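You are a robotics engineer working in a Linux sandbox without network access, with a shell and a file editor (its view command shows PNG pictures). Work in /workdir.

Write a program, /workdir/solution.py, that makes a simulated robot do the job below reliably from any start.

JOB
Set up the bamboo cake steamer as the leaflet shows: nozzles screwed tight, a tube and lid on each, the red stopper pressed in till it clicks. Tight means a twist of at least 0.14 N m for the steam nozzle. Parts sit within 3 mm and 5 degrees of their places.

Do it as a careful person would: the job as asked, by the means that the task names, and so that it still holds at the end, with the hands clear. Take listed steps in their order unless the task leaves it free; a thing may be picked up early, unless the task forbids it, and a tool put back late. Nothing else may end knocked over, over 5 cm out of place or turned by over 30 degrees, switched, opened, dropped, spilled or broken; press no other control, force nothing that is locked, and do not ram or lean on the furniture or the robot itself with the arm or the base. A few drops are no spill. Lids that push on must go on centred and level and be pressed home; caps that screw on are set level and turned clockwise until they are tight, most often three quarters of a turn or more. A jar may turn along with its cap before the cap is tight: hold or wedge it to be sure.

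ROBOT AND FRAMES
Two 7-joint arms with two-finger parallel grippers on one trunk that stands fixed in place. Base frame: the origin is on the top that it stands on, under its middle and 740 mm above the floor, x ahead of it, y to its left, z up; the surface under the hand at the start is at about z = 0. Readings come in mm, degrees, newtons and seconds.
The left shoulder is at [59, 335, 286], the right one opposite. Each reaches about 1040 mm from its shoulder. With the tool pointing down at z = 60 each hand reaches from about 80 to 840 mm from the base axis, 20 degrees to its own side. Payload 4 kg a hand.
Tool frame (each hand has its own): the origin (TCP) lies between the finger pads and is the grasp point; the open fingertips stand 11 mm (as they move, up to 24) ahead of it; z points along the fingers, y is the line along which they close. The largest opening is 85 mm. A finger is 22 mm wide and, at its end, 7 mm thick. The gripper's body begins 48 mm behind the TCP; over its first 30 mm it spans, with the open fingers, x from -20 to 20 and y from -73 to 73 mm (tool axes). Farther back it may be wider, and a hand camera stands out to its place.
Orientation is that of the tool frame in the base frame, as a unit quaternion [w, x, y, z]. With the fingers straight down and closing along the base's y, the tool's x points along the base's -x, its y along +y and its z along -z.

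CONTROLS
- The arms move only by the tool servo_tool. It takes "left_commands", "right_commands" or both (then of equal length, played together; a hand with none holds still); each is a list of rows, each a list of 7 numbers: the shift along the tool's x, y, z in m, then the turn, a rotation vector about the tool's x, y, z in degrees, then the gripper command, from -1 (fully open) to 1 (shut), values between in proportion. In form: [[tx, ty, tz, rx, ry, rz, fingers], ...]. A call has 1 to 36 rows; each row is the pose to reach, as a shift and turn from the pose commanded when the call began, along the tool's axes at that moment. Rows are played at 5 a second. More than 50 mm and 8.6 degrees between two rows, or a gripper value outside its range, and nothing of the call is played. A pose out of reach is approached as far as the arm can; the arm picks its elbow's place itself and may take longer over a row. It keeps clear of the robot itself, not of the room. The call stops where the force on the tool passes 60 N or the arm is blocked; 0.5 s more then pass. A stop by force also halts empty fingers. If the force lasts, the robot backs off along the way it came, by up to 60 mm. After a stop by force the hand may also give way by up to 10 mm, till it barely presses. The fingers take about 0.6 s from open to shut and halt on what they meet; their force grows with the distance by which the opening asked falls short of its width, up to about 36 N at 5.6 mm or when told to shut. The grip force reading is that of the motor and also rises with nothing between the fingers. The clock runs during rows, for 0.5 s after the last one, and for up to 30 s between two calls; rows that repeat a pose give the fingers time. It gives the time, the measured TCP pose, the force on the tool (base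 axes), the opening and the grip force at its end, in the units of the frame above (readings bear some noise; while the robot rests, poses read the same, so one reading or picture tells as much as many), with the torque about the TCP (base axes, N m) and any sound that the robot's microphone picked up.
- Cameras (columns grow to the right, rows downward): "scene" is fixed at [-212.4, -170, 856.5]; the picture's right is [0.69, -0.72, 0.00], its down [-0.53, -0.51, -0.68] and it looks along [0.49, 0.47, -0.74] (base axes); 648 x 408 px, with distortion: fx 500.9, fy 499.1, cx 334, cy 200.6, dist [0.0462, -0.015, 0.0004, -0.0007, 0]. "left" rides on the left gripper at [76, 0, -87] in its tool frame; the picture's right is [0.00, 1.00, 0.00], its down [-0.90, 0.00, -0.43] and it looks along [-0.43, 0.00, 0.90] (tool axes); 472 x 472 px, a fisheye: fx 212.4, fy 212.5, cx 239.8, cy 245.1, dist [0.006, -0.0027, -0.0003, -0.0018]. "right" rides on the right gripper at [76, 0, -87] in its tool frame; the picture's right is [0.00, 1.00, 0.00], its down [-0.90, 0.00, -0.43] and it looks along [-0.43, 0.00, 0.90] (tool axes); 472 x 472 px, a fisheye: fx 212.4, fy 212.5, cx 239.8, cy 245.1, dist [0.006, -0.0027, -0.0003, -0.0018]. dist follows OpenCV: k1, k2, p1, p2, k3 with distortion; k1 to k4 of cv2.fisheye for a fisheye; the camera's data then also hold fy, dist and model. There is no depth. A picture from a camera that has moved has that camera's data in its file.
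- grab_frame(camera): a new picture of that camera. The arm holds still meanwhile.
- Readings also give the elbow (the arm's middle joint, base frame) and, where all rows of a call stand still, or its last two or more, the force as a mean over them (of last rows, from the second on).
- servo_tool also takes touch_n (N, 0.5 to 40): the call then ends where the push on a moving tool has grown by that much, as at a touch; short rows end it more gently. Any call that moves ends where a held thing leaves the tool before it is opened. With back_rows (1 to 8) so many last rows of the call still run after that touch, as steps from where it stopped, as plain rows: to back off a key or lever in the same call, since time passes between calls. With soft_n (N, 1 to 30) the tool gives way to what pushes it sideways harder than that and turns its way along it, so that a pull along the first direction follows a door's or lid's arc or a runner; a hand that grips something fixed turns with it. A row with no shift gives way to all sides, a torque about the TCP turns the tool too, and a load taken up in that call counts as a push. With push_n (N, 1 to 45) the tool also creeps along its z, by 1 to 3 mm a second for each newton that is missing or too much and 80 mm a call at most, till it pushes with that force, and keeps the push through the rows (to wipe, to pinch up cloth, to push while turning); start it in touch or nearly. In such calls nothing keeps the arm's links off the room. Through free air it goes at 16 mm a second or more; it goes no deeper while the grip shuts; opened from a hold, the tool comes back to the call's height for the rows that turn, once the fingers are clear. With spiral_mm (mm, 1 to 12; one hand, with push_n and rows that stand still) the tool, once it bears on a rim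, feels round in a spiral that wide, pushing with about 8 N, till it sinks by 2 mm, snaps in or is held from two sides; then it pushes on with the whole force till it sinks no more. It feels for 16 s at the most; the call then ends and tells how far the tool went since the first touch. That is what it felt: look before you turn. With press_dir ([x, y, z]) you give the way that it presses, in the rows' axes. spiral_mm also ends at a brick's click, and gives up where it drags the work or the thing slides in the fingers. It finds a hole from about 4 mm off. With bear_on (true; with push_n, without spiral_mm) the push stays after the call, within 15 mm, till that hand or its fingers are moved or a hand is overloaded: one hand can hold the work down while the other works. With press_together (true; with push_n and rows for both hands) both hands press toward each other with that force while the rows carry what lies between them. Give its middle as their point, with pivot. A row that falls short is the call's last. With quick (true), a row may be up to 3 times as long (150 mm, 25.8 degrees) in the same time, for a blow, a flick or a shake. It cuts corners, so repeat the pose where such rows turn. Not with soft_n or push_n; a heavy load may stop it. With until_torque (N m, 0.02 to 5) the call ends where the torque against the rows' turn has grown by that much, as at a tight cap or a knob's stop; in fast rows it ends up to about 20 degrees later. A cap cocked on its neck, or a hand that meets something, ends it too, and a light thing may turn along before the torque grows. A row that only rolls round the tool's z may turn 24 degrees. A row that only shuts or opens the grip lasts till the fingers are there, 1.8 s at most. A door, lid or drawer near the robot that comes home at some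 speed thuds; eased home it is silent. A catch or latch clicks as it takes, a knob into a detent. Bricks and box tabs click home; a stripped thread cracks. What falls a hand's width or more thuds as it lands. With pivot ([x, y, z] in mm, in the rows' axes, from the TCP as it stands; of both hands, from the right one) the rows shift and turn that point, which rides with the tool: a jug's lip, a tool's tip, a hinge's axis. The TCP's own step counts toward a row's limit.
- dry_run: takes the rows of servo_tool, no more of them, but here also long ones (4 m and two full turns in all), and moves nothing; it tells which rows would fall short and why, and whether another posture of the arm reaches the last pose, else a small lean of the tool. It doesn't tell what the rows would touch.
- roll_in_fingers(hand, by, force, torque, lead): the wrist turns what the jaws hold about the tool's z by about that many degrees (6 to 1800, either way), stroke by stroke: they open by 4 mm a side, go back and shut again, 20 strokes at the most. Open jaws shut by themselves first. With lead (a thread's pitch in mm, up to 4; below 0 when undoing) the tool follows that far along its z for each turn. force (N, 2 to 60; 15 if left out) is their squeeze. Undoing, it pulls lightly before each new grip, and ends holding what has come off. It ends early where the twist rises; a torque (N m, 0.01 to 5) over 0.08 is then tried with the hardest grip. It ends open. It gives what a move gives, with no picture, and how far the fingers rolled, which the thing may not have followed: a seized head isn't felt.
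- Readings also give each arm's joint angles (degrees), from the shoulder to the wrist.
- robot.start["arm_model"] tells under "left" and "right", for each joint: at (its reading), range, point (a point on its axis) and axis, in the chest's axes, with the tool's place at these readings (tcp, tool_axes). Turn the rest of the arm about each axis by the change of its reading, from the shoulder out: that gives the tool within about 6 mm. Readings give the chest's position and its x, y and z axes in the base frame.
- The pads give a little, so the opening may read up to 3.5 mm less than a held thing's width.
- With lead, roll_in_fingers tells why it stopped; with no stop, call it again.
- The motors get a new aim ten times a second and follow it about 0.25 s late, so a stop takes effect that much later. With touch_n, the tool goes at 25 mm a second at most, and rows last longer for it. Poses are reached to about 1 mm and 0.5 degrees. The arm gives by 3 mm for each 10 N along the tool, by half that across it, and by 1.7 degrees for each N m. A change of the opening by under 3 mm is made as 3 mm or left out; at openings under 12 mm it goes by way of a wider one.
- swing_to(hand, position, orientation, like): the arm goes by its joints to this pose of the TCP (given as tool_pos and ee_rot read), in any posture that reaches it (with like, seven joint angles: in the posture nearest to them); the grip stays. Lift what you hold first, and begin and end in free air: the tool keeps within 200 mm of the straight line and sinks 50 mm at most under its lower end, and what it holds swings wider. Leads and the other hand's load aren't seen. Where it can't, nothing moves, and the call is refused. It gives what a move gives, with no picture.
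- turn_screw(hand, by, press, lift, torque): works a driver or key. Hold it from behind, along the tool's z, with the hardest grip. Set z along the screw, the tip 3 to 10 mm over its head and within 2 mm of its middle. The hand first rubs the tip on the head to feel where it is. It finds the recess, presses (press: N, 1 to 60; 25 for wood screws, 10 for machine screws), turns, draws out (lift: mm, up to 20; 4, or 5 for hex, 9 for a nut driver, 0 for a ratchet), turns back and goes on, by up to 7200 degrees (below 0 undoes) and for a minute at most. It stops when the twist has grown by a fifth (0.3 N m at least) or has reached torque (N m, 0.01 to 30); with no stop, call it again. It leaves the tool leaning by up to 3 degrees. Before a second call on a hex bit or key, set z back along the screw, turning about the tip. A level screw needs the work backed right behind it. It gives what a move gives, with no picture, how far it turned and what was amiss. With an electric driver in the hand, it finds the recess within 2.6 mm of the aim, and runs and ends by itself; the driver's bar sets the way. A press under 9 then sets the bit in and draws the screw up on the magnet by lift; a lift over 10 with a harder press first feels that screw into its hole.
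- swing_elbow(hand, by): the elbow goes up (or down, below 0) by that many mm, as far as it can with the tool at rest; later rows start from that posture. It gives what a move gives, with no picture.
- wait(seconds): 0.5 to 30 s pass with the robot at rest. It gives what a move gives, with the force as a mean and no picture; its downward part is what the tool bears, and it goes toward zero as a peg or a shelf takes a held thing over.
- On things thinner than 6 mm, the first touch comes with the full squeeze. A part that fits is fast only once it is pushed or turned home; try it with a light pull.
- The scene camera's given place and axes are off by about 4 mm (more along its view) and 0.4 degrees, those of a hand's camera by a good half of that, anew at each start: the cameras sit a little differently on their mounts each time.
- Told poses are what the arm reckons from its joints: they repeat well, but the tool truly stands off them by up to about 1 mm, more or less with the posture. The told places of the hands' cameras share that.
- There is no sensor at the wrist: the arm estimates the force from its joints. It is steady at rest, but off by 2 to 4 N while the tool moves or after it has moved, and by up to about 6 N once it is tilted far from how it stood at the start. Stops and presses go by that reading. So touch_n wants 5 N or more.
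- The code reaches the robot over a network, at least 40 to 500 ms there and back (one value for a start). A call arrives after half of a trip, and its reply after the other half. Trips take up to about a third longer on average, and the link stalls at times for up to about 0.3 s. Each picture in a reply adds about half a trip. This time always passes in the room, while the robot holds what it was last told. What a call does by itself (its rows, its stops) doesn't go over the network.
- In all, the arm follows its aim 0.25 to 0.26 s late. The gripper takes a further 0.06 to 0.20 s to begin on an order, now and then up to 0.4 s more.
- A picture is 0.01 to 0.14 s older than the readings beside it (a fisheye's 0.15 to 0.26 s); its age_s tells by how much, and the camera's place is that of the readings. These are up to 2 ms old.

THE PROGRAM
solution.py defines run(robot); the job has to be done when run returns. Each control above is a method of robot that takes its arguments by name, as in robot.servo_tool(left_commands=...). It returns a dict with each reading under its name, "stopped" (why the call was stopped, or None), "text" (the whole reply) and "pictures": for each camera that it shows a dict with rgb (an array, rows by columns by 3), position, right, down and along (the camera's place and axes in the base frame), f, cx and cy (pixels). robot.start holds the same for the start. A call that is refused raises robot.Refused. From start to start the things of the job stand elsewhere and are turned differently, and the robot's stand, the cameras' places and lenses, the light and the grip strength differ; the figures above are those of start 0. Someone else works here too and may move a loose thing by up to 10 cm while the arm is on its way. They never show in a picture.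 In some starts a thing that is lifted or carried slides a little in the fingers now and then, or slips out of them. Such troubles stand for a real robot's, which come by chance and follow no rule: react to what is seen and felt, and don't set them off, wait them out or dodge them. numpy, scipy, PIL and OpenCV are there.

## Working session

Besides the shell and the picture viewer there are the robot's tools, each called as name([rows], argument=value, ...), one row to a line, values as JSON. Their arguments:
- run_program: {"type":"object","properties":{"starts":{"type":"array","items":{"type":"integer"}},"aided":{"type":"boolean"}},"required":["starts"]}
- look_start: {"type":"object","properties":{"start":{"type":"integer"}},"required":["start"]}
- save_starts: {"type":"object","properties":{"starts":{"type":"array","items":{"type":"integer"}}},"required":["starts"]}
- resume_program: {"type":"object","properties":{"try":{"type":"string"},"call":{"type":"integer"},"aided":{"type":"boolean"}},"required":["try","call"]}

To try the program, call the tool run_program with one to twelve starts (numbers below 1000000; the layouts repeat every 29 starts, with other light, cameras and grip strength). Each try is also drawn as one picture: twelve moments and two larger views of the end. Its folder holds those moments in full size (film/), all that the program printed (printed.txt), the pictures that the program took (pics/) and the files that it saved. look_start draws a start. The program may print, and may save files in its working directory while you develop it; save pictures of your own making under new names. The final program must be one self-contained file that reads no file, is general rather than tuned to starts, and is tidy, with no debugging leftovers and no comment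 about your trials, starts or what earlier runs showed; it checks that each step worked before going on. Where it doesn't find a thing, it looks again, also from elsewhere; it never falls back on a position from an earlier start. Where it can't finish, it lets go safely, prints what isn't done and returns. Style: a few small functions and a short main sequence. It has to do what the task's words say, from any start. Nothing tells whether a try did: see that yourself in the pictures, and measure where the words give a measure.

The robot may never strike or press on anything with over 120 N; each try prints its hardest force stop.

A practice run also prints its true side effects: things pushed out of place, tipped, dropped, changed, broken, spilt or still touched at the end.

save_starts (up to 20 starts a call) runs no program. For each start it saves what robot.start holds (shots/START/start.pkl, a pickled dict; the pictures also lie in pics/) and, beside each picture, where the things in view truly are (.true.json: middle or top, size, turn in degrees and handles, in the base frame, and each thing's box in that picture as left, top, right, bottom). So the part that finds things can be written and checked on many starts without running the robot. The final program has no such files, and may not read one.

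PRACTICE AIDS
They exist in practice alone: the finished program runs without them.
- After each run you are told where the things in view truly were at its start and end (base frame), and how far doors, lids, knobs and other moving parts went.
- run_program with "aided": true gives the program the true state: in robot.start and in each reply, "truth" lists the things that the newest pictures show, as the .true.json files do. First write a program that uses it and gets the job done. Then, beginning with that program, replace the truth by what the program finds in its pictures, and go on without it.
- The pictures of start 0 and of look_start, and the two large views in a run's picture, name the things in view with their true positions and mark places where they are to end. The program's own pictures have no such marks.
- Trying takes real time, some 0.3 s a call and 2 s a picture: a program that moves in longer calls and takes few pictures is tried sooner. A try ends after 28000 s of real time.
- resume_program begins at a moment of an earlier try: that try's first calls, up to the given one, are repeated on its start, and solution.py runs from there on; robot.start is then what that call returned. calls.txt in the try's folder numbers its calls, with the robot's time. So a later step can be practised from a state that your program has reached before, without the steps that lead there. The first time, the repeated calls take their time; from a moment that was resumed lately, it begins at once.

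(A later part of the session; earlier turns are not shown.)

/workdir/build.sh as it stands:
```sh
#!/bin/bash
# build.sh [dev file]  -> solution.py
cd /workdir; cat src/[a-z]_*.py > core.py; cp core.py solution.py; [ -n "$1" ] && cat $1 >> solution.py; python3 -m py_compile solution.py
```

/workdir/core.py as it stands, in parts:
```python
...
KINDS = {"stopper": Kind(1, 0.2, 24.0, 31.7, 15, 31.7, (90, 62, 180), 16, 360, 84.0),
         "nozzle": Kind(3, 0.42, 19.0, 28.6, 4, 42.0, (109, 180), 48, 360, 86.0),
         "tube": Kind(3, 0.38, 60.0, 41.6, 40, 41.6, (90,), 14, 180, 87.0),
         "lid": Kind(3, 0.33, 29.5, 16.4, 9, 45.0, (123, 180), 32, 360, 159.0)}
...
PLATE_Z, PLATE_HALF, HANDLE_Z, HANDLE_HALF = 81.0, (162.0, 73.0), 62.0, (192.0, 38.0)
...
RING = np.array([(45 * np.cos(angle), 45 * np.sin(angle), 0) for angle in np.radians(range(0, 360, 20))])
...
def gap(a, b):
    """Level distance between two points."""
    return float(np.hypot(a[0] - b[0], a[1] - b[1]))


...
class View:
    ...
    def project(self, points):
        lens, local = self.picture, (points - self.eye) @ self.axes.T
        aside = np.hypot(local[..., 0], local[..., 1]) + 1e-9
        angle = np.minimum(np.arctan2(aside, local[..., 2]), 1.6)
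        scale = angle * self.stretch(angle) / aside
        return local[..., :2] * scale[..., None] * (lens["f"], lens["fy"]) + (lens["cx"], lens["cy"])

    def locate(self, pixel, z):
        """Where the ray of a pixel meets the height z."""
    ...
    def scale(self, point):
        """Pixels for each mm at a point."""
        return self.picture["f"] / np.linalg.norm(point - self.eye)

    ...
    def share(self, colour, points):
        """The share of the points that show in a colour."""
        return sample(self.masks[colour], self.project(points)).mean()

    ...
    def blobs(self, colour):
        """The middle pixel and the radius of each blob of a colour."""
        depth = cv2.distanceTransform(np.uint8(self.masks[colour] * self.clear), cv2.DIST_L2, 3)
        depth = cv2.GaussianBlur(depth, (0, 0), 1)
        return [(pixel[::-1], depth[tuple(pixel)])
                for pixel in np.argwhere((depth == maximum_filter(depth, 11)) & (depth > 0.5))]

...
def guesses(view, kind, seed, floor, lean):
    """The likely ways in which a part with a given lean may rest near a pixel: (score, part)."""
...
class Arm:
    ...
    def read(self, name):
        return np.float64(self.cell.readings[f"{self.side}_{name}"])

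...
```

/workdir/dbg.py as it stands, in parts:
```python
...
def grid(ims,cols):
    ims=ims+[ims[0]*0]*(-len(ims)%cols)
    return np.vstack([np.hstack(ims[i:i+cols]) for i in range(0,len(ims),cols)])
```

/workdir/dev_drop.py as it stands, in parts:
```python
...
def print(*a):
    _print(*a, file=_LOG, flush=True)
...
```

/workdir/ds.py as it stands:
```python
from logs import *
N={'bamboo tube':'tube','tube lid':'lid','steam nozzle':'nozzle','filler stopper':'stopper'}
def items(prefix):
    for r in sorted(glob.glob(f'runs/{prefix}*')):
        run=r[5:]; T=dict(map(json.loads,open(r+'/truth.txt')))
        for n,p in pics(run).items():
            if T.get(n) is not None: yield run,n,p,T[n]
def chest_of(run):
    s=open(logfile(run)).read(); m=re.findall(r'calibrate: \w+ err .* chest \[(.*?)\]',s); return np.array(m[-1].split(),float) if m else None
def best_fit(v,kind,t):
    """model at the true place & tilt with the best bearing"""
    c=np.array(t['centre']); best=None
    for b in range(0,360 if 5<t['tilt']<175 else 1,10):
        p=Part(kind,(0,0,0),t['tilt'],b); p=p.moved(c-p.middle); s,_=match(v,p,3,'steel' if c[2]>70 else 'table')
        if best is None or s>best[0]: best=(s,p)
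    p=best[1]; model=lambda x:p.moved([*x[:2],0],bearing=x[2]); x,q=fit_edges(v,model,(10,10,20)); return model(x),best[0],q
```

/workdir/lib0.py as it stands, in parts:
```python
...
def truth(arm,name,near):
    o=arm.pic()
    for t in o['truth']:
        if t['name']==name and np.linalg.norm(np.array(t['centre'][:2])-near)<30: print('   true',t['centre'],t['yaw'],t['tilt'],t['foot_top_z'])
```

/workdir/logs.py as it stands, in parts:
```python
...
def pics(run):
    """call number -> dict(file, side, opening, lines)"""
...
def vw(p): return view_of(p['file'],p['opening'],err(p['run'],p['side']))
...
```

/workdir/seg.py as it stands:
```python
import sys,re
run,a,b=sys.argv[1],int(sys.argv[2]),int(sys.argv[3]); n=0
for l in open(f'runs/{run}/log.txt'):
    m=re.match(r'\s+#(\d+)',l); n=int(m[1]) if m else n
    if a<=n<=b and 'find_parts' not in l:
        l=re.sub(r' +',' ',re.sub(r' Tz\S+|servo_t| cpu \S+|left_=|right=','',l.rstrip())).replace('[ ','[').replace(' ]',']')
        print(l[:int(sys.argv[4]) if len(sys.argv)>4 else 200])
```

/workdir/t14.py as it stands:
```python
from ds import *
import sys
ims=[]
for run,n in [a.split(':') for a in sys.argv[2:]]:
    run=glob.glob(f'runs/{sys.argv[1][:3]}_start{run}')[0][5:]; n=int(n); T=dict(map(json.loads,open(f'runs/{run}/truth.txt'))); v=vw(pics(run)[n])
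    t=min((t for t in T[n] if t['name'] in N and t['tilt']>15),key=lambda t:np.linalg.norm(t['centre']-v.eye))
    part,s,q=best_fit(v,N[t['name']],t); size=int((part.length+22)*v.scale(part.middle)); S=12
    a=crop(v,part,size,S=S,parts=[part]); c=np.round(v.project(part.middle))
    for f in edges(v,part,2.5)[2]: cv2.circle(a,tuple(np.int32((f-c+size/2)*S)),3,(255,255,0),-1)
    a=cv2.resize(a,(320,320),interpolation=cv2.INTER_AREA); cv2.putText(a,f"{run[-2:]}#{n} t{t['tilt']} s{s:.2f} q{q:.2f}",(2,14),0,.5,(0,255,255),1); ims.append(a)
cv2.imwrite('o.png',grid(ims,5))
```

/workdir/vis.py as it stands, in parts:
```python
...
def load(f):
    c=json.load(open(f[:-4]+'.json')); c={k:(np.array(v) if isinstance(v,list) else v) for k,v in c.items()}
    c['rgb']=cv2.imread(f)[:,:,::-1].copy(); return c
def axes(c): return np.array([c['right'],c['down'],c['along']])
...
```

run_program(starts=[28,67,20,23,112,113,114,116,117,118], aided=true)

```text
start 28: the program ran to its end; ended at 1101 s after 449 calls; force stops 0; side effects: none; picture: runs/018_start28/film.png
truly, at the start (base frame, mm): steam chest middle [425.0, -91.0, 48.0], turned -94.0 degrees; bamboo tube middle [411.0, 196.0, 40.0], turned -122.0 degrees; tube lid middle [201.0, -236.0, 17.0], turned -165.0 degrees; bamboo tube middle [140.0, 162.0, 40.0], turned -67.0 degrees; tube lid middle [262.0, 175.0, 17.0], turned -9.0 degrees; bamboo tube middle [165.0, -42.0, 40.0], turned -37.0 degrees; tube lid middle [225.0, 282.0, 17.0], turned -178.0 degrees; steam nozzle middle [445.0, 358.0, 14.0], turned -41.0 degrees; steam nozzle middle [470.0, -343.0, 14.0], turned 160.0 degrees; steam nozzle middle [282.0, 89.0, 14.0], turned 57.0 degrees; filler stopper middle [250.0,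 -160.0, 15.0], turned 73.0 degrees; leaflet middle [655.0, -107.0, 133.0], turned -92.0 degrees; grated palm sugar jar middle [710.0, 320.0, 55.0], turned -96.0 degrees
truly, at the end (base frame, mm): steam chest middle [425.0, -91.0, 48.0], turned -94.0 degrees; bamboo tube middle [431.0, 21.0, 126.0], turned -167.0 degrees; tube lid middle [320.0, -147.0, 15.0], turned 32.0 degrees; bamboo tube middle [427.0, -61.0, 126.0], turned 82.0 degrees; tube lid middle [421.0, -144.0, 175.0], turned -38.0 degrees; bamboo tube middle [421.0, -143.0, 126.0], turned 4.0 degrees; tube lid middle [427.0, -61.0, 175.0], turned 98.0 degrees; steam nozzle middle [421.0, -143.0, 95.0], turned 16.0 degrees; filler stopper middle [416.0, -217.0, 98.0], turned 34.0 degrees; kopitiam cup middle [697.0, -582.0, 33.0], turned -60.0 degrees; coarse rice flour box middle [730.0, 450.0, 80.0], turned -82.0 degrees
FAILED lid 3

start 67: the program ran to its end; ended at 949 s after 386 calls; force stops 0; side effects: none; picture: runs/018_start67/film.png
truly, at the start (base frame, mm): steam chest middle [361.0, -99.0, 48.0], turned -83.0 degrees; bamboo tube middle [237.0, 289.0, 40.0], turned -40.0 degrees; tube lid middle [419.0, -360.0, 17.0], turned 95.0 degrees; bamboo tube middle [419.0, 236.0, 40.0], turned 48.0 degrees; tube lid middle [186.0, 111.0, 17.0], turned -2.0 degrees; bamboo tube middle [306.0, -362.0, 40.0], turned 113.0 degrees; tube lid middle [442.0, 351.0, 17.0], turned 110.0 degrees; steam nozzle middle [236.0, 191.0, 14.0], turned 74.0 degrees; steam nozzle middle [224.0, -350.0, 14.0], turned 169.0 degrees; steam nozzle middle [110.0, 67.0, 14.0], turned 124.0 degrees; filler stopper middle [216.0, -28.0, 15.0], turned -121.0 degrees; leaflet middle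 [650.0, -165.0, 133.0], turned -80.0 degrees
truly, at the end (base frame, mm): steam chest middle [361.0, -99.0, 48.0], turned -83.0 degrees; bamboo tube middle [347.0, 12.0, 126.0], turned -89.0 degrees; tube lid middle [368.0, -151.0, 175.0], turned 145.0 degrees; bamboo tube middle [358.0, -69.0, 126.0], turned 28.0 degrees; tube lid middle [359.0, -70.0, 175.0], turned -124.0 degrees; bamboo tube middle [368.0, -151.0, 126.0], turned 93.0 degrees; tube lid middle [348.0, 12.0, 175.0], turned 67.0 degrees; steam nozzle middle [368.0, -151.0, 95.0], turned -24.0 degrees; steam nozzle middle [358.0, -69.0, 95.0], turned -180.0 degrees; filler stopper middle [378.0, -224.0, 98.0], turned -178.0 degrees; kopitiam cup middle [697.0, -582.0, 33.0], turned -60.0 degrees; coarse rice flour box middle [730.0, 450.0, 80.0], turned -82.0 degrees

start 20: the program ran to its end; ended at 1053 s after 425 calls; force stops 0; side effects: none; picture: runs/018_start20/film.png
truly, at the start (base frame, mm): steam chest middle [457.0, 109.0, 48.0], turned 98.0 degrees; bamboo tube middle [182.0, 418.0, 40.0], turned 45.0 degrees; tube lid middle [309.0, -182.0, 17.0], turned -9.0 degrees; bamboo tube middle [520.0, 381.0, 40.0], turned 29.0 degrees; tube lid middle [153.0, -275.0, 17.0], turned -54.0 degrees; bamboo tube middle [381.0, -207.0, 40.0], turned -136.0 degrees; tube lid middle [299.0, 106.0, 17.0], turned 71.0 degrees; steam nozzle middle [85.0, 88.0, 14.0], turned -79.0 degrees; steam nozzle middle [235.0, -9.0, 14.0], turned 84.0 degrees; steam nozzle middle [160.0, 82.0, 14.0], turned 88.0 degrees; filler stopper middle [304.0, 217.0, 15.0], turned 106.0 degrees; leaflet middle [695.0, 76.0, 133.0], turned -90.0 degrees; grated palm sugar jar middle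 [710.0, 420.0, 55.0], turned -96.0 degrees
truly, at the end (base frame, mm): steam chest middle [457.0, 109.0, 48.0], turned 97.0 degrees; bamboo tube middle [450.0, 160.0, 126.0], turned 14.0 degrees; tube lid middle [460.0, 78.0, 175.0], turned -9.0 degrees; bamboo tube middle [460.0, 79.0, 126.0], turned -79.0 degrees; tube lid middle [470.0, -2.0, 175.0], turned -23.0 degrees; bamboo tube middle [471.0, -2.0, 126.0], turned -106.0 degrees; tube lid middle [450.0, 160.0, 175.0], turned 41.0 degrees; steam nozzle middle [460.0, 79.0, 95.0], turned -173.0 degrees; steam nozzle middle [471.0, -2.0, 95.0], turned 55.0 degrees; steam nozzle middle [450.0, 161.0, 95.0], turned 138.0 degrees; filler stopper middle [440.0, 234.0, 98.0], turned 76.0 degrees; coarse rice flour box middle [730.0, 550.0, 80.0], turned -82.0 degrees; kopitiam cup middle [697.0, -482.0, 33.0], turned -60.0 degrees; grated palm sugar jar middle [710.0, 420.0, 55.0], turned -96.0 degrees

start 23: the program ran to its end; ended at 1212 s after 554 calls; force stops 0; side effects: putu tube2 on the floor; picture: runs/018_start23/film.png
truly, at the start (base frame, mm): steam chest middle [388.0, -271.0, 48.0], turned -81.0 degrees; bamboo tube middle [370.0, 26.0, 40.0], turned 128.0 degrees; tube lid middle [398.0, -553.0, 17.0], turned -33.0 degrees; bamboo tube middle [196.0, -79.0, 40.0], turned -45.0 degrees; tube lid middle [161.0, -282.0, 17.0], turned 72.0 degrees; bamboo tube middle [406.0, -640.0, 40.0], turned -5.0 degrees; tube lid middle [265.0, 10.0, 17.0], turned -55.0 degrees; steam nozzle middle [76.0, -141.0, 14.0], turned -132.0 degrees; steam nozzle middle [297.0, -544.0, 14.0], turned 22.0 degrees; steam nozzle middle [140.0, -3.0, 14.0], turned -68.0 degrees; filler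 stopper middle [251.0, -406.0, 15.0], turned -167.0 degrees; leaflet middle [647.0, -312.0, 133.0], turned -82.0 degrees; grated palm sugar jar middle [710.0, 120.0, 55.0], turned -96.0 degrees; kopitiam cup middle [697.0, -782.0, 33.0], turned -60.0 degrees
truly, at the end (base frame, mm): steam chest middle [388.0, -271.0, 48.0], turned -81.0 degrees; bamboo tube middle [383.0, -242.0, 126.0], turned 20.0 degrees; tube lid middle [397.0, -322.0, 175.0], turned 35.0 degrees; bamboo tube middle [397.0, -323.0, 126.0], turned -126.0 degrees; tube lid middle [384.0, -241.0, 175.0], turned 78.0 degrees; tube lid middle [265.0, 10.0, 17.0], turned -55.0 degrees; steam nozzle middle [383.0, -241.0, 95.0], turned -90.0 degrees; steam nozzle middle [397.0, -322.0, 95.0], turned 75.0 degrees; steam nozzle middle [370.0, -160.0, 95.0], turned -96.0 degrees; filler stopper middle [409.0, -395.0, 98.0], turned 17.0 degrees; leaflet middle [647.0, -312.0, 133.0], turned -82.0 degrees
FAILED tube 3

start 112: the program ran to its end; ended at 1190 s after 430 calls; force stops 0; side effects: none; picture: runs/018_start112/film.png
truly, at the start (base frame, mm): steam chest middle [293.0, 536.0, 48.0], turned -117.0 degrees; bamboo tube middle [286.0, 35.0, 40.0], turned -177.0 degrees; tube lid middle [538.0, 471.0, 17.0], turned -132.0 degrees; bamboo tube middle [108.0, 78.0, 40.0], turned -47.0 degrees; tube lid middle [404.0, 352.0, 17.0], turned -64.0 degrees; bamboo tube middle [589.0, 422.0, 40.0], turned 95.0 degrees; tube lid middle [87.0, 190.0, 17.0], turned -166.0 degrees; steam nozzle middle [334.0, 141.0, 14.0], turned -159.0 degrees; steam nozzle middle [423.0, 195.0, 14.0], turned -66.0 degrees; steam nozzle middle [213.0, 197.0, 14.0], turned -4.0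 degrees; filler stopper middle [459.0, 442.0, 15.0], turned -36.0 degrees
truly, at the end (base frame, mm): steam chest middle [293.0, 536.0, 48.0], turned -117.0 degrees; bamboo tube middle [269.0, 490.0, 126.0], turned -67.0 degrees; tube lid middle [342.0, 635.0, 175.0], turned -159.0 degrees; bamboo tube middle [343.0, 636.0, 126.0], turned 58.0 degrees; tube lid middle [306.0, 562.0, 175.0], turned -102.0 degrees; bamboo tube middle [307.0, 562.0, 126.0], turned -65.0 degrees; tube lid middle [269.0, 490.0, 175.0], turned -11.0 degrees; steam nozzle middle [269.0, 490.0, 95.0], turned 146.0 degrees; steam nozzle middle [306.0, 563.0, 95.0], turned 3.0 degrees; steam nozzle middle [343.0, 636.0, 95.0], turned -127.0 degrees; filler stopper middle [236.0, 423.0, 98.0], turned -51.0 degrees; leaflet middle [-6.0, 603.0, 133.0], turned 44.0 degrees

start 113: the program ran to its end; ended at 1102 s after 407 calls; force stops 0; side effects: none; picture: runs/018_start113/film.png
truly, at the start (base frame, mm): steam chest middle [402.0, 159.0, 48.0], turned -96.0 degrees; bamboo tube middle [177.0, 309.0, 40.0], turned -87.0 degrees; tube lid middle [136.0, 112.0, 17.0], turned -151.0 degrees; bamboo tube middle [463.0, 566.0, 40.0], turned 54.0 degrees; tube lid middle [200.0, 40.0, 17.0], turned -2.0 degrees; bamboo tube middle [200.0, -44.0, 40.0], turned 179.0 degrees; tube lid middle [272.0, 569.0, 17.0], turned -149.0 degrees; steam nozzle middle [133.0, 193.0, 14.0], turned -171.0 degrees; steam nozzle middle [395.0, -109.0, 14.0], turned 102.0 degrees; steam nozzle middle [432.0, 412.0, 14.0], turned -51.0 degrees; filler stopper middle [258.0, 238.0, 15.0], turned -82.0 degrees; leaflet middle [655.0, 73.0, 133.0], turned -81.0 degrees; grated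 palm sugar jar middle [710.0, 520.0, 55.0], turned -96.0 degrees
truly, at the end (base frame, mm): steam chest middle [402.0, 158.0, 48.0], turned -96.0 degrees; bamboo tube middle [413.0, 269.0, 126.0], turned -41.0 degrees; tube lid middle [413.0, 269.0, 175.0], turned -121.0 degrees; bamboo tube middle [463.0, 566.0, 40.0], turned 54.0 degrees; tube lid middle [397.0, 106.0, 175.0], turned 53.0 degrees; bamboo tube middle [397.0, 107.0, 126.0], turned -152.0 degrees; tube lid middle [272.0, 569.0, 17.0], turned -149.0 degrees; steam nozzle middle [405.0, 188.0, 95.0], turned -172.0 degrees; steam nozzle middle [414.0, 270.0, 95.0], turned 156.0 degrees; filler stopper middle [389.0, 33.0, 98.0], turned -117.0 degrees; grated palm sugar jar middle [710.0, 520.0, 55.0], turned -96.0 degrees; coarse rice flour box middle [730.0, 650.0, 80.0], turned -82.0 degrees
FAILED tube 2

start 114: the program ran to its end; ended at 1291 s after 493 calls; force stops 0; side effects: none; picture: runs/018_start114/film.png
truly, at the start (base frame, mm): steam chest middle [388.0, 12.0, 48.0], turned -90.0 degrees; bamboo tube middle [235.0, 334.0, 40.0], turned -95.0 degrees; tube lid middle [240.0, -203.0, 17.0], turned -43.0 degrees; bamboo tube middle [439.0, 275.0, 40.0], turned 139.0 degrees; tube lid middle [298.0, -394.0, 17.0], turned -175.0 degrees; bamboo tube middle [406.0, -352.0, 40.0], turned -141.0 degrees; tube lid middle [102.0, -14.0, 17.0], turned 55.0 degrees; steam nozzle middle [248.0, 270.0, 14.0], turned 95.0 degrees; steam nozzle middle [160.0, -150.0, 14.0], turned -123.0 degrees; steam nozzle middle [345.0, 254.0, 14.0], turned 16.0 degrees; filler stopper middle [194.0, 29.0, 15.0], turned -32.0 degrees; leaflet middle [641.0, 75.0, 133.0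], turned -79.0 degrees; kopitiam cup middle [697.0, -532.0, 33.0], turned -60.0 degrees
truly, at the end (base frame, mm): steam chest middle [388.0, 12.0, 48.0], turned -90.0 degrees; bamboo tube middle [387.0, 123.0, 126.0], turned 99.0 degrees; tube lid middle [388.0, 43.0, 175.0], turned -6.0 degrees; bamboo tube middle [387.0, 42.0, 126.0], turned -63.0 degrees; tube lid middle [387.0, -40.0, 175.0], turned -97.0 degrees; bamboo tube middle [388.0, -40.0, 126.0], turned -79.0 degrees; tube lid middle [388.0, 123.0, 175.0], turned 122.0 degrees; steam nozzle middle [388.0, 42.0, 95.0], turned -57.0 degrees; steam nozzle middle [388.0, -40.0, 95.0], turned -45.0 degrees; filler stopper middle [388.0, -114.0, 98.0], turned -107.0 degrees; kopitiam cup middle [697.0, -532.0, 33.0], turned -60.0 degrees; coarse rice flour box middle [730.0, 500.0, 80.0], turned -82.0 degrees

start 116: the program ran to its end; ended at 1362 s after 572 calls; force stops 0; side effects: none; picture: runs/018_start116/film.png
truly, at the start (base frame, mm): steam chest middle [375.0, 278.0, 48.0], turned -96.0 degrees; bamboo tube middle [310.0, 564.0, 40.0], turned -14.0 degrees; tube lid middle [58.0, 142.0, 17.0], turned 155.0 degrees; bamboo tube middle [490.0, 523.0, 40.0], turned -115.0 degrees; tube lid middle [129.0, 208.0, 17.0], turned 79.0 degrees; bamboo tube middle [250.0, -38.0, 40.0], turned 17.0 degrees; tube lid middle [212.0, 146.0, 17.0], turned 20.0 degrees; steam nozzle middle [215.0, 427.0, 14.0], turned -8.0 degrees; steam nozzle middle [339.0, -49.0, 14.0], turned -117.0 degrees; steam nozzle middle [197.0, 526.0, 14.0], turned -176.0 degrees; filler stopper middle [202.0, 228.0, 15.0], turned -145.0 degrees; leaflet middle [642.0, 204.0, 133.0], turned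 -105.0 degrees; grated palm sugar jar middle [710.0, 620.0, 55.0], turned -96.0 degrees
truly, at the end (base frame, mm): steam chest middle [375.0, 278.0, 48.0], turned -96.0 degrees; bamboo tube middle [388.0, 389.0, 126.0], turned -59.0 degrees; tube lid middle [370.0, 227.0, 175.0], turned 118.0 degrees; bamboo tube middle [378.0, 308.0, 126.0], turned 127.0 degrees; tube lid middle [388.0, 390.0, 175.0], turned -137.0 degrees; bamboo tube middle [370.0, 227.0, 126.0], turned 63.0 degrees; tube lid middle [379.0, 309.0, 175.0], turned -18.0 degrees; steam nozzle middle [378.0, 308.0, 95.0], turned 86.0 degrees; steam nozzle middle [369.0, 226.0, 95.0], turned -77.0 degrees; steam nozzle middle [387.0, 389.0, 95.0], turned 75.0 degrees; filler stopper middle [481.0, -416.0, 16.0], turned 127.0 degrees; grated palm sugar jar middle [710.0, 620.0, 55.0], turned -96.0 degrees
FAILED stopper 0

start 117: the program ran to its end; ended at 985 s after 418 calls; force stops 0; side effects: none; picture: runs/018_start117/film.png
truly, at the start (base frame, mm): steam chest middle [383.0, 41.0, 48.0], turned 96.0 degrees; bamboo tube middle [351.0, 297.0, 40.0], turned -45.0 degrees; tube lid middle [280.0, -229.0, 17.0], turned 73.0 degrees; bamboo tube middle [178.0, 380.0, 40.0], turned 3.0 degrees; tube lid middle [87.0, -153.0, 17.0], turned 135.0 degrees; bamboo tube middle [204.0, -101.0, 40.0], turned 85.0 degrees; tube lid middle [130.0, 30.0, 17.0], turned -103.0 degrees; steam nozzle middle [217.0, -30.0, 14.0], turned -150.0 degrees; steam nozzle middle [109.0, -79.0, 14.0], turned 94.0 degrees; steam nozzle middle [219.0, 78.0, 14.0], turned -117.0 degrees; filler stopper middle [346.0, -224.0, 15.0], turned 44.0 degrees; leaflet middle [618.0, 31.0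, 133.0], turned -88.0 degrees; kopitiam cup middle [647.0, -482.0, 33.0], turned -60.0 degrees
truly, at the end (base frame, mm): steam chest middle [383.0, 41.0, 48.0], turned 96.0 degrees; bamboo tube middle [386.0, 11.0, 126.0], turned -79.0 degrees; tube lid middle [395.0, -71.0, 175.0], turned 73.0 degrees; bamboo tube middle [377.0, 93.0, 126.0], turned -105.0 degrees; tube lid middle [386.0, 12.0, 175.0], turned 172.0 degrees; bamboo tube middle [395.0, -70.0, 126.0], turned 104.0 degrees; tube lid middle [377.0, 93.0, 175.0], turned -104.0 degrees; steam nozzle middle [386.0, 11.0, 95.0], turned -102.0 degrees; steam nozzle middle [395.0, -70.0, 95.0], turned -147.0 degrees; filler stopper middle [370.0, 166.0, 98.0], turned 101.0 degrees; coarse rice flour box middle [680.0, 550.0, 80.0], turned -82.0 degrees; kopitiam cup middle [647.0, -482.0, 33.0], turned -60.0 degrees; grated palm sugar jar middle [660.0, 420.0, 55.0], turned -96.0 degrees

start 118: the program ran to its end; ended at 1586 s after 568 calls; force stops 0; side effects: none; picture: runs/018_start118/film.png
truly, at the start (base frame, mm): steam chest middle [423.0, 285.0, 48.0], turned 103.0 degrees; bamboo tube middle [501.0, 558.0, 40.0], turned 49.0 degrees; tube lid middle [298.0, -68.0, 17.0], turned -30.0 degrees; bamboo tube middle [177.0, 263.0, 40.0], turned -151.0 degrees; tube lid middle [523.0, -116.0, 17.0], turned 27.0 degrees; bamboo tube middle [220.0, -95.0, 40.0], turned -37.0 degrees; tube lid middle [405.0, 26.0, 17.0], turned 66.0 degrees; steam nozzle middle [99.0, 427.0, 14.0], turned -176.0 degrees; steam nozzle middle [258.0, -199.0, 14.0], turned 6.0 degrees; steam nozzle middle [294.0, 16.0, 14.0], turned 90.0 degrees; filler stopper middle [111.0,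 65.0, 15.0], turned -59.0 degrees; leaflet middle [675.0, 245.0, 133.0], turned -87.0 degrees
truly, at the end (base frame, mm): steam chest middle [423.0, 285.0, 48.0], turned 102.0 degrees; bamboo tube middle [412.0, 336.0, 126.0], turned 109.0 degrees; tube lid middle [448.0, 176.0, 175.0], turned -1.0 degrees; bamboo tube middle [429.0, 256.0, 126.0], turned 69.0 degrees; tube lid middle [429.0, 255.0, 175.0], turned 89.0 degrees; bamboo tube middle [447.0, 177.0, 126.0], turned 15.0 degrees; tube lid middle [412.0, 336.0, 175.0], turned 108.0 degrees; steam nozzle middle [412.0, 336.0, 95.0], turned 77.0 degrees; steam nozzle middle [448.0, 176.0, 95.0], turned 149.0 degrees; steam nozzle middle [430.0, 256.0, 95.0], turned 157.0 degrees; filler stopper middle [396.0, 408.0, 98.0], turned 7.0 degrees; grated palm sugar jar middle [710.0, 520.0, 55.0], turned -96.0 degrees; coarse rice flour box middle [730.0, 650.0, 80.0], turned -82.0 degrees
```

```bash
cd /workdir && ./build.sh && python3 ev.py 018 '' 330 | grep -E "start|FAILED|NOGO|BUMP|MET|\.\.\.|found|Trace" | cut -c1-380
```

```text
018_start112
   lid 1 c88,192l put270,300L0 o16.8 | c269,301l DROP |LOST #293T(331,351,15,123) c326,352/L123lh-120 x c330,350/L123lh-160 put510,360L123 o38.1 | #318T(512,357,15,123) c510,360/L123rh-70 x c511,358/L123rh-80 put510,360L123 o44.8 | #341T(505,358,15,123) c510,360/L123rh-70 x c345,967/L123lh-130 x c504,358/L123rh-70 put480,360L0 o43.7 | c4...480,360L0 o43.7 | c488,332l IN
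018_start113
   tube 2 c177,308r DROP |LOST #231T(216,186,21,90) c214,185/L90rh-60 put270,240L90 o40.5 | #245T(270,239,20,90) c270,239/L90rh-50 put270,240L0 o40.5 | c263,237r SPIRAL put270,180L0 o40.5 | c269,180l DROP |LOST #295T(275,115,21,90) c274,113/L90lh-90 put300,-60L90 o79.7 | |servo_tool was refused: -1.0070588235294116 is not a number from -1...t a number from -1 to 1 FAILED
018_start114
   nozzle 1 c160,-150l DROP |LOST c231,-198l |LOST #78T(239,-156,14,180) c238,-155/L180lh-160 put210,-60L109 o42.8 | #91T(209,-63,17,109) c207,-62/L109rh70 put120,540L0 o42.8 | c346,256l |NOGO IN
   tube 2 c438,275l DROP |LOST #249T(449,236,21,90) c448,238/L90rh-80 put360,330L90 o40.3 | #270T(354,330,21,90) c353,330/L90rh-50 put270,210L0 |LOST #282T(225,107,21,90) c224,107/L90rh-70 put180,120L90 o40.3 | #296T(180,121,21,90) c179,121/L90rh-50 put210,120L0 o40.3 | #310T(215,126,40,180) c215,126r |LOST #320T(186,61,21,90) c186,61/L90...0,120l DROP |LOST c221,116l IN
018_start116
   stopper 0 c199,229r DROP |LOST #44T(250,105,16,90) c250,105/L90rh-100 put300,-150L90 |LOST #56T(481,-416,16,90) |no stopper is found within reach FAILED
018_start117
018_start118
   nozzle 1 c99,426l put240,420L0 o28.4 | c240,420l DROP |LOST #211T(176,361,17,112) c164,362l c175,360/L109lh-150 put150,450L109 o41.2 | #227T(155,453,17,109) c155,452/L109rh-60 put240,210L0 |LOST #240T(250,188,17,109) c251,189/L109lh-120 put300,150L109 o42.8 | #259T(301,150,17,109) c301,150/L109lh70 put450,-30L0 o42.8 | c496,558/L109lh-60...496,558/L109lh-60 c449,-35l IN
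018_start20
018_start23
   stopper 0 c250,-405r DROP |LOST #47T(273,-335,15,180) c273,-337/L180lh-170 put300,240L180 o31.6 | #63T(297,236,15,180) c300,238r c298,236/L180rh-130 put240,-390L90 o31.6 | #85T(241,-389,16,90) c240,-391/L90lh-50 put120,-540L0 |NOGO put300,210L0 o31.6 | c299,206r IN
   tube 3 #424T(-91,-629,-719,90) |no tube is found within reach FAILED
018_start28
   tube 2 c141,162l DROP |LOST #190T(270,-6,21,90) c268,-6/L90lh50 put210,-120L0 o41.6 | c210,-119l DROP |LOST #216T(219,-43,21,90) c217,-43/L90lh-80 put300,-60L90 o39.9 | #231T(297,-60,20,90) c295,-60/L90lh-50 put300,-60L0 o40.3 | c290,-60l |LOST #258T(289,-124,21,90) c287,-123/L90lh110 put270,-60L90 o40.3 | #273T(268,-66,21,90) c266,-65...270,-125,40,180) c269,-124l IN
   lid 3 #425T(320,-147,15,123) |no lid is found within reach FAILED
018_start67
```

```bash
cd /workdir && grep -c "_print\|DROP" solution.py; python3 seg.py 018_start113 300 312 190 | head -22; echo ----; python3 seg.py 018_start116 46 80 170 | grep -v "servo\| [0-9.]* [lr] [0-9]* \[" | head -20; grep -A1 "ODD filler" runs/018_start116/log.txt | head -12 | cut -c1-200
```

```text
0
 #300 928.8 l 3 touch=9 [274.3 114.3 30.1 -176.9 -0.] F[1.9 -0.2 -0.4] o85.3 J[42 32 -4 133 8 15 124]
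 #301 930.4 l 1 [274.4 114.2 30.5 -176.9 0.1] F[2. 0.3 -0.4] o79.7 J[42 32 -4 133 8 15 124]
 insert: False
 resting_place: [300. -60. 20.5] lean 90.0 179.90614071322273 pose [300. -59.9 42.5 270. 0.]
 #302 936.2 l 19 [300.6 -60.7 54.5 -89.8 0.2] F[-0.1 -0.9 -2.3] o79.7 J[67 39 13 103 -12 39 43]
 #303 938.1 l 1 touch=6 [300. -59.3 34.7 -90.2 0.1] F[1.5 0.2 -0.6] o79.7 J[66 42 12 104 -13 36 44] TOUCH
 #304 939.5 l 1 [300.1 -59.3 34.7 -90. 0.1] F[1.7 0.2 -0.9] o85.3 J[66 42 12 104 -13 36 44]
 #305 940.9 l 2 [300.2 -59.6 115.4 -90. -0.1] F[2. -0.8 -2.2] o85.3 J[68 33 14 101 -10 47 40]
fit tube 2 - it needs a new grip
fit tube 2 - ool was refused: -1.0070588235294116 is not a number from -1 to 1
fit tube 2 - ool was refused: -1.0070588235294116 is not a number from -1 to 1
fit tube 2 - ool was refused: -1.0070588235294116 is not a number from -1 to 1
fit tube 2 - ool was refused: -1.0070588235294116 is not a number from -1 to 1
fit tube 2 - ool was refused: -1.0070588235294116 is not a number from -1 to 1
fit tube 2 - ool was refused: -1.0070588235294116 is not a number from -1 to 1
fit tube 2 - ool was refused: -1.0070588235294116 is not a number from -1 to 1
fit tube 2 - ool was refused: -1.0070588235294116 is not a number from -1 to 1
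fit tube 2 - ool was refused: -1.0070588235294116 is not a number from -1 to 1
fit tube 2 - ool was refused: -1.0070588235294116 is not a number from -1 to 1
fit tube 2 - ool was refused: -1.0070588235294116 is not a number from -1 to 1
fit tube 2 - ool was refused: -1.0070588235294116 is not a number from -1 to 1
fit tube 2 - ool was refused: -1.0070588235294116 is not a number from -1 to 1
----
 #47 pic right ODD filler stopper [250.0, 105.0, 16.0] tilt 90
 sight stopper at [250.4 105. 15.3] score 0.99 q 0.80 -> [-0. 0. 0.] (90.0, 314) true [250.0, 105.0, 16.0] tilt 90 z [-2.0, 34.0]
 #48 99.4 r 3 touch=9 [248.4 104.5 29.1 -195.6 10.1] F[-0.5 -0.5 -0.2] o54.0 J[78 44 8 102 8 35 86]
 insert: False
 resting_place: [300. -150. 15.3] lean 90.0 60.0892028400724 pose [300. -151.8 41.5 270. 10.]
fit stopper 0 - the stopper is not in the fingers
 #56 pic right ODD filler stopper [481.0, -416.0, 16.0] tilt 90
== stopper seat 0 clock 121.0 real 126
 #59 131.1 r swing_e by=100 [317.1 166.9 310.8 62.7 -0.1] F[-1. 1.2 -0.9] o60.5 J[70 36 15 56 -9 89 6] {'right hand out of reach, approached as far as the arm can': 'row 
 #61 pic right ODD filler stopper [481.0, -416.0, 16.0] tilt 90
 #64 pic right ODD filler stopper [481.0, -416.0, 16.0] tilt 90
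 #67 pic right ODD filler stopper [481.0, -416.0, 16.0] tilt 90
 #69 144.8 r swing_e by=100 [361.2 -542.2 299.7 -35.2 -0.] F[0.5 -0.1 -0.2] o60.5 J[-1 10 42 99 -7 74 9] {'right hand out of reach, approached as far as the arm can': 'ro
 #71 146.9 l swing_e by=100 [362.8 542.2 300.6 35.2 -0.2] F[0.5 0.1 0.] o85.2 J[2 11 45 99 -8 74 10] {'left hand out of reach, approached as far as the arm can': 'row 1'}
 #73 pic left ODD filler stopper [481.0, -416.0, 16.0] tilt 90
 #76 pic left ODD filler stopper [481.0, -416.0, 16.0] tilt 90
 #79 pic left ODD filler stopper [481.0, -416.0, 16.0] tilt 90
  #44 pic right ODD filler stopper [250.0, 105.0, 16.0] tilt 90
    find_parts: [('nozzle', 339, -50), ('nozzle', 217, 427), ('lid', 60, 143), ('lid', 131, 208), ('tube', 250, -37), ('tube', 494, 527), ('lid', 212, 146), ('stopper', 250, 105, 90.0, np.float64(311.
--
  #47 pic right ODD filler stopper [250.0, 105.0, 16.0] tilt 90
    find_parts: [('lid', 130, 209), ('lid', 212, 146), ('tube', 249, -37), ('stopper', 250, 105, 90.0, np.float64(314.48784222370176))] cpu 0.4
--
  #56 pic right ODD filler stopper [481.0, -416.0, 16.0] tilt 90
    find_parts: [('nozzle', 340, -48), ('tube', 251, -38), ('lid', 214, 148)] cpu 0.2
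--
  #61 pic right ODD filler stopper [481.0, -416.0, 16.0] tilt 90
    find_parts: [('nozzle', 216, 427), ('nozzle', 199, 526), ('lid', 130, 208), ('lid', 57, 143), ('tube', 249, -38), ('lid', 211, 146)] cpu 0.2
--
```

```bash
cd /workdir && grep -A1 "ODD tube lid" runs/018_start28/log.txt | grep -v "^--" | cut -c1-170 | head -16; echo ----; python3 ev.py 018_start23 tube 900; python3 - <<'EOF'
import re
for r in ('018_start23','018_start114'):
  L=open(f'runs/{r}/log.txt').read().split('\n')
  for i,l in enumerate(L):
    if 'does not get' in l:
        print(r)
        for x in L[i-7:i-3]: print(re.sub(r' +',' ',re.sub(r' Tz\S+|servo_t| cpu \S+|left_=|right=|hand out of reach, approached as far as the arm can','',x))[:230])
EOF
```

```text
  #372 pic left ODD tube lid [320.0, -147.0, 15.0] tilt 123
    find_parts: [('lid', 260, 174)] cpu 1.2
  #376 pic left ODD tube lid [320.0, -147.0, 15.0] tilt 123
    find_parts: [('lid', 224, 281), ('lid', 260, 174)] cpu 1.4
  #380 pic left ODD tube lid [320.0, -147.0, 15.0] tilt 123
    find_parts: [('lid', 260, 174), ('lid', 224, 281)] cpu 3.3
  #383 pic left ODD tube lid [320.0, -147.0, 15.0] tilt 123
    find_parts: [('lid', 260, 174)] cpu 1.7
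  #388 pic left ODD tube lid [320.0, -147.0, 15.0] tilt 123
    find_parts: [('lid', 437, 45, 123.0, np.float64(88.20577116014844))] cpu 1.8
  #391 pic left ODD tube lid [320.0, -147.0, 15.0] tilt 123
    find_parts: [('lid', 260, 175)] cpu 0.8
  #396 pic left ODD tube lid [320.0, -147.0, 15.0] tilt 123
    sight tube at [ 419.  -142.8  127. ] score 0.99 q 0.81 -> [0.5 0.2 0. ] (0.0, -4) true [421.0, -142.0, 126.0] tilt 0 z [86.0, 166.0]
  #403 pic left ODD tube lid [320.0, -147.0, 15.0] tilt 123
== lid seat 2 clock 1015.2 real 1164
----
018_start23
   tube 1 c408,-645r DROP |LOST #311T(-91,-629,-719,90) c198,-78r IN
   tube 2 #369T(-91,-629,-719,90) c374,23r IN
   tube 3 #424T(-91,-629,-719,90) |no tube is found within reach FAILED
018_start23
 resting_place: [ 120. -540. 14.5] lean 0.0 -0.2525193698192538 pose [ 124.5 -532.2 36.1 60. 43. ]
 #93 202.2 l 20 [ 203.7 -227.9 74.1 5.2 3. ] F[ 1.6 0.4 -0.7] o31.6 J[ 76 49 4 75 -8 56 -74] 
 #94 205.2 l 18 [ 170. -373.7 77.7 60.6 20.9] F[1.8 0.8 0.1] o31.6 J[ 79 57 10 61 -30 51 -118] {'left ': "row 12 (row 12: the arm would meet the robot's body; short by 25.0 mm and 3.0 degrees)"}
 #95 206.1 l 8 [ 170. -373.4 77.6 60.5 20.7] F[ 2.1 0.6 -0.4] o31.6 J[ 79 57 10 61 -30 51 -118] {'left ': "row 2 (row 2: the arm would meet the robot's body; short by 28.0 mm and 4.0 degrees)"}
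018_start114
== nozzle seat 1 clock 227.9 real 234
 choose: nozzle [345.9 255.5 13.5] lean 0.0 b -13 left held lean 0 pose [345.9 255.5 31. 317.2 0. ]
 #111 230.0 r 20 [ 140.8 490.7 260.5 -240.2 -48.2] F[ 0.9 -1.7 -1.2] o64.7 J[ 73 55 1 47 -46 52 68] {'right ': 'row 3 (row 3: the arm would meet the other arm; short by 17.0 mm and 4.0 degrees)'}
 #112 231.1 r 20 [ 140.7 490.8 260.6 -240.2 -48.2] F[ 1. -1.4 -1.2] o64.7 J[ 73 55 1 47 -46 52 68] {'right ': 'row 2 (row 2: the arm would meet the other arm; short by 30.0 mm and 6.0 degrees)'}
```

```bash
cd /workdir && python3 t14.py 018 28:372 28:376 28:380 28:383 28:388 && cat > t31.py <<'EOF'
from ds import *
import sys,types
# all guesses near the true fallen part in given pictures
for a in sys.argv[2:]:
    run,n=a.split(':'); run=glob.glob(f'runs/{sys.argv[1]}_start{run}')[0][5:]; n=int(n); T=dict(map(json.loads,open(f'runs/{run}/truth.txt'))); v=vw(pics(run)[n])
    t=min((t for t in T[n] if t['name'] in N and t['tilt']>15),key=lambda t:np.linalg.norm(t['centre']-v.eye)); k=N[t['name']]; c=np.array(t['centre']); px=v.project(c)
    col={'lid':'knob','stopper':'red'}.get(k,'yellow')
    B=[(round(gap(v.locate(s,c[2]),c)),round(r/v.scale(c),1),round(v.share('table',v.locate(s,15)+RING),2)) for s,r in v.blobs(col) if gap(v.locate(s,c[2]),c)<40]
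    fl=PLATE_Z*(c[2]>70)
    print(n,k,c,'eye',v.eye,'blobs',B,{l:[round(s,2) for s,q in guesses(v,k,px,fl,l)] for l in KINDS[k].rests}, 'fit s,q %.2f %.2f'%best_fit(v,k,t)[1:])
EOF
python3 t31.py 018 28:372 28:376 28:380 28:383 28:388
```

```text
372 tube [426. -61. 126.] eye [ 425.  -170.3  346.7] blobs [(22, np.float64(22.7), np.float32(0.0))] {90: [np.float64(0.28), np.float64(0.3), np.float64(0.35)]} fit s,q 0.82 0.77
376 tube [426. -61. 126.] eye [ 458.3 -130.6  396.7] blobs [(12, np.float64(21.7), np.float32(0.0))] {90: [np.float64(0.16), np.float64(0.23), np.float64(0.14)]} fit s,q 0.95 0.85
380 tube [426. -61. 126.] eye [481.   72.1 397.1] blobs [(19, np.float64(21.4), np.float32(0.0))] {90: [np.float64(0.3), np.float64(0.09), np.float64(0.26)]} fit s,q 0.84 0.86
383 tube [426. -61. 126.] eye [ 374.2 -220.6  394.9] blobs [(23, np.float64(22.5), np.float32(0.0))] {90: [np.float64(0.04), np.float64(0.26), np.float64(0.25)]} fit s,q 0.73 0.78
388 tube [426. -61. 126.] eye [422.7 585.6 386.1] blobs [(22, np.float64(25.1), np.float32(0.0))] {90: [np.float64(0.39), np.float64(0.27), np.float64(0.28)]} fit s,q 0.57 0.51
```

View /workdir/o.png

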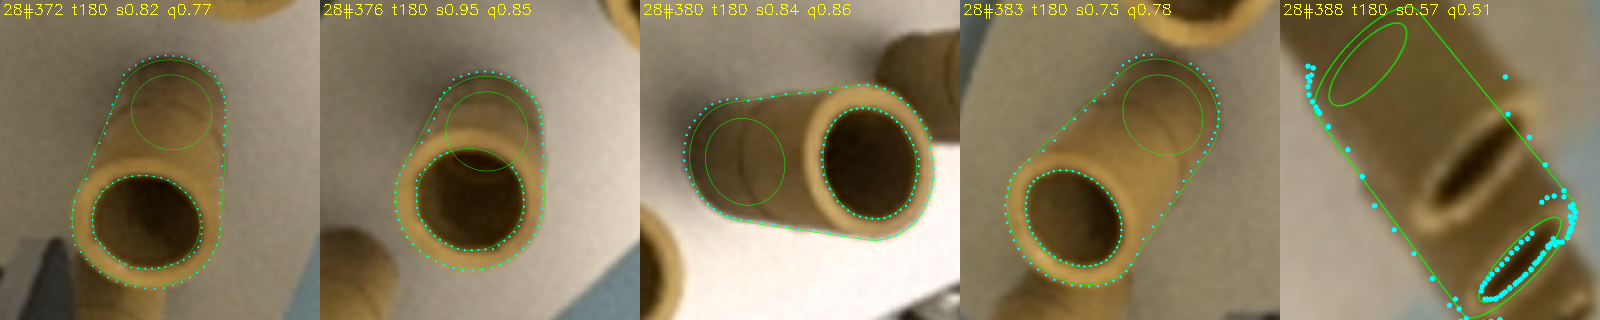

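```bash
cd /workdir; python3 - <<'EOF'
import json
T=dict(map(json.loads,open('runs/018_start28/truth.txt')))
for t in T[376]:
    if t['name']=='bamboo tube': print(t)
EOF
cat > t32.py <<'EOF'
from ds import *
ims=[]
for run,n,p,T in items('018'):
    js=json.load(open(p['file'][:-4]+'.json')); eye=np.array(js.get('camera',js)['position'])
    for t in T:
        if N.get(t['name'])=='tube' and 85<t['tilt']<95 and np.linalg.norm(eye-t['centre'])<215 and len(ims)<10:
            v=vw(p); part,s,q=best_fit(v,'tube',t)
            u,w=np.meshgrid(np.linspace(-8,88,384),np.linspace(-28,28,224)); side=np.cross(part.axes[:,2],[0,0,1]); 
            e=(v.eye-part.middle); e-=part.axes[:,2]*(e@part.axes[:,2]); e/=np.linalg.norm(e); side=np.cross(part.axes[:,2],e)
            P=part.foot+u[...,None]*part.axes[:,2]+w[...,None]*side+np.sqrt(np.maximum(20.5**2-w**2,0))[...,None]*e
            px=np.float32(v.project(P)); im=cv2.remap(cv2.imread(p['file']),px[...,0],px[...,1],cv2.INTER_CUBIC)
            for z in (0,40,80): cv2.line(im,(int((z+8)*4),0),(int((z+8)*4),25),(0,0,255),1)
            ims.append(im)
cv2.imwrite('o.png',grid(ims,5))
EOF
python3 t32.py
```

```text
{'name': 'bamboo tube', 'centre': [431.0, 21.0, 126.0], 'size': [42.0, 42.0, 80.0], 'yaw': -167.0, 'tilt': 0, 'foot_top_z': [86.0, 166.0]}
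{'name': 'bamboo tube', 'centre': [426.0, -61.0, 126.0], 'size': [42.0, 42.0, 80.0], 'yaw': 84.0, 'tilt': 180, 'foot_top_z': [86.0, 166.0]}
{'name': 'bamboo tube', 'centre': [421.0, -142.0, 126.0], 'size': [42.0, 42.0, 80.0], 'yaw': 4.0, 'tilt': 0, 'foot_top_z': [86.0, 166.0]}
```

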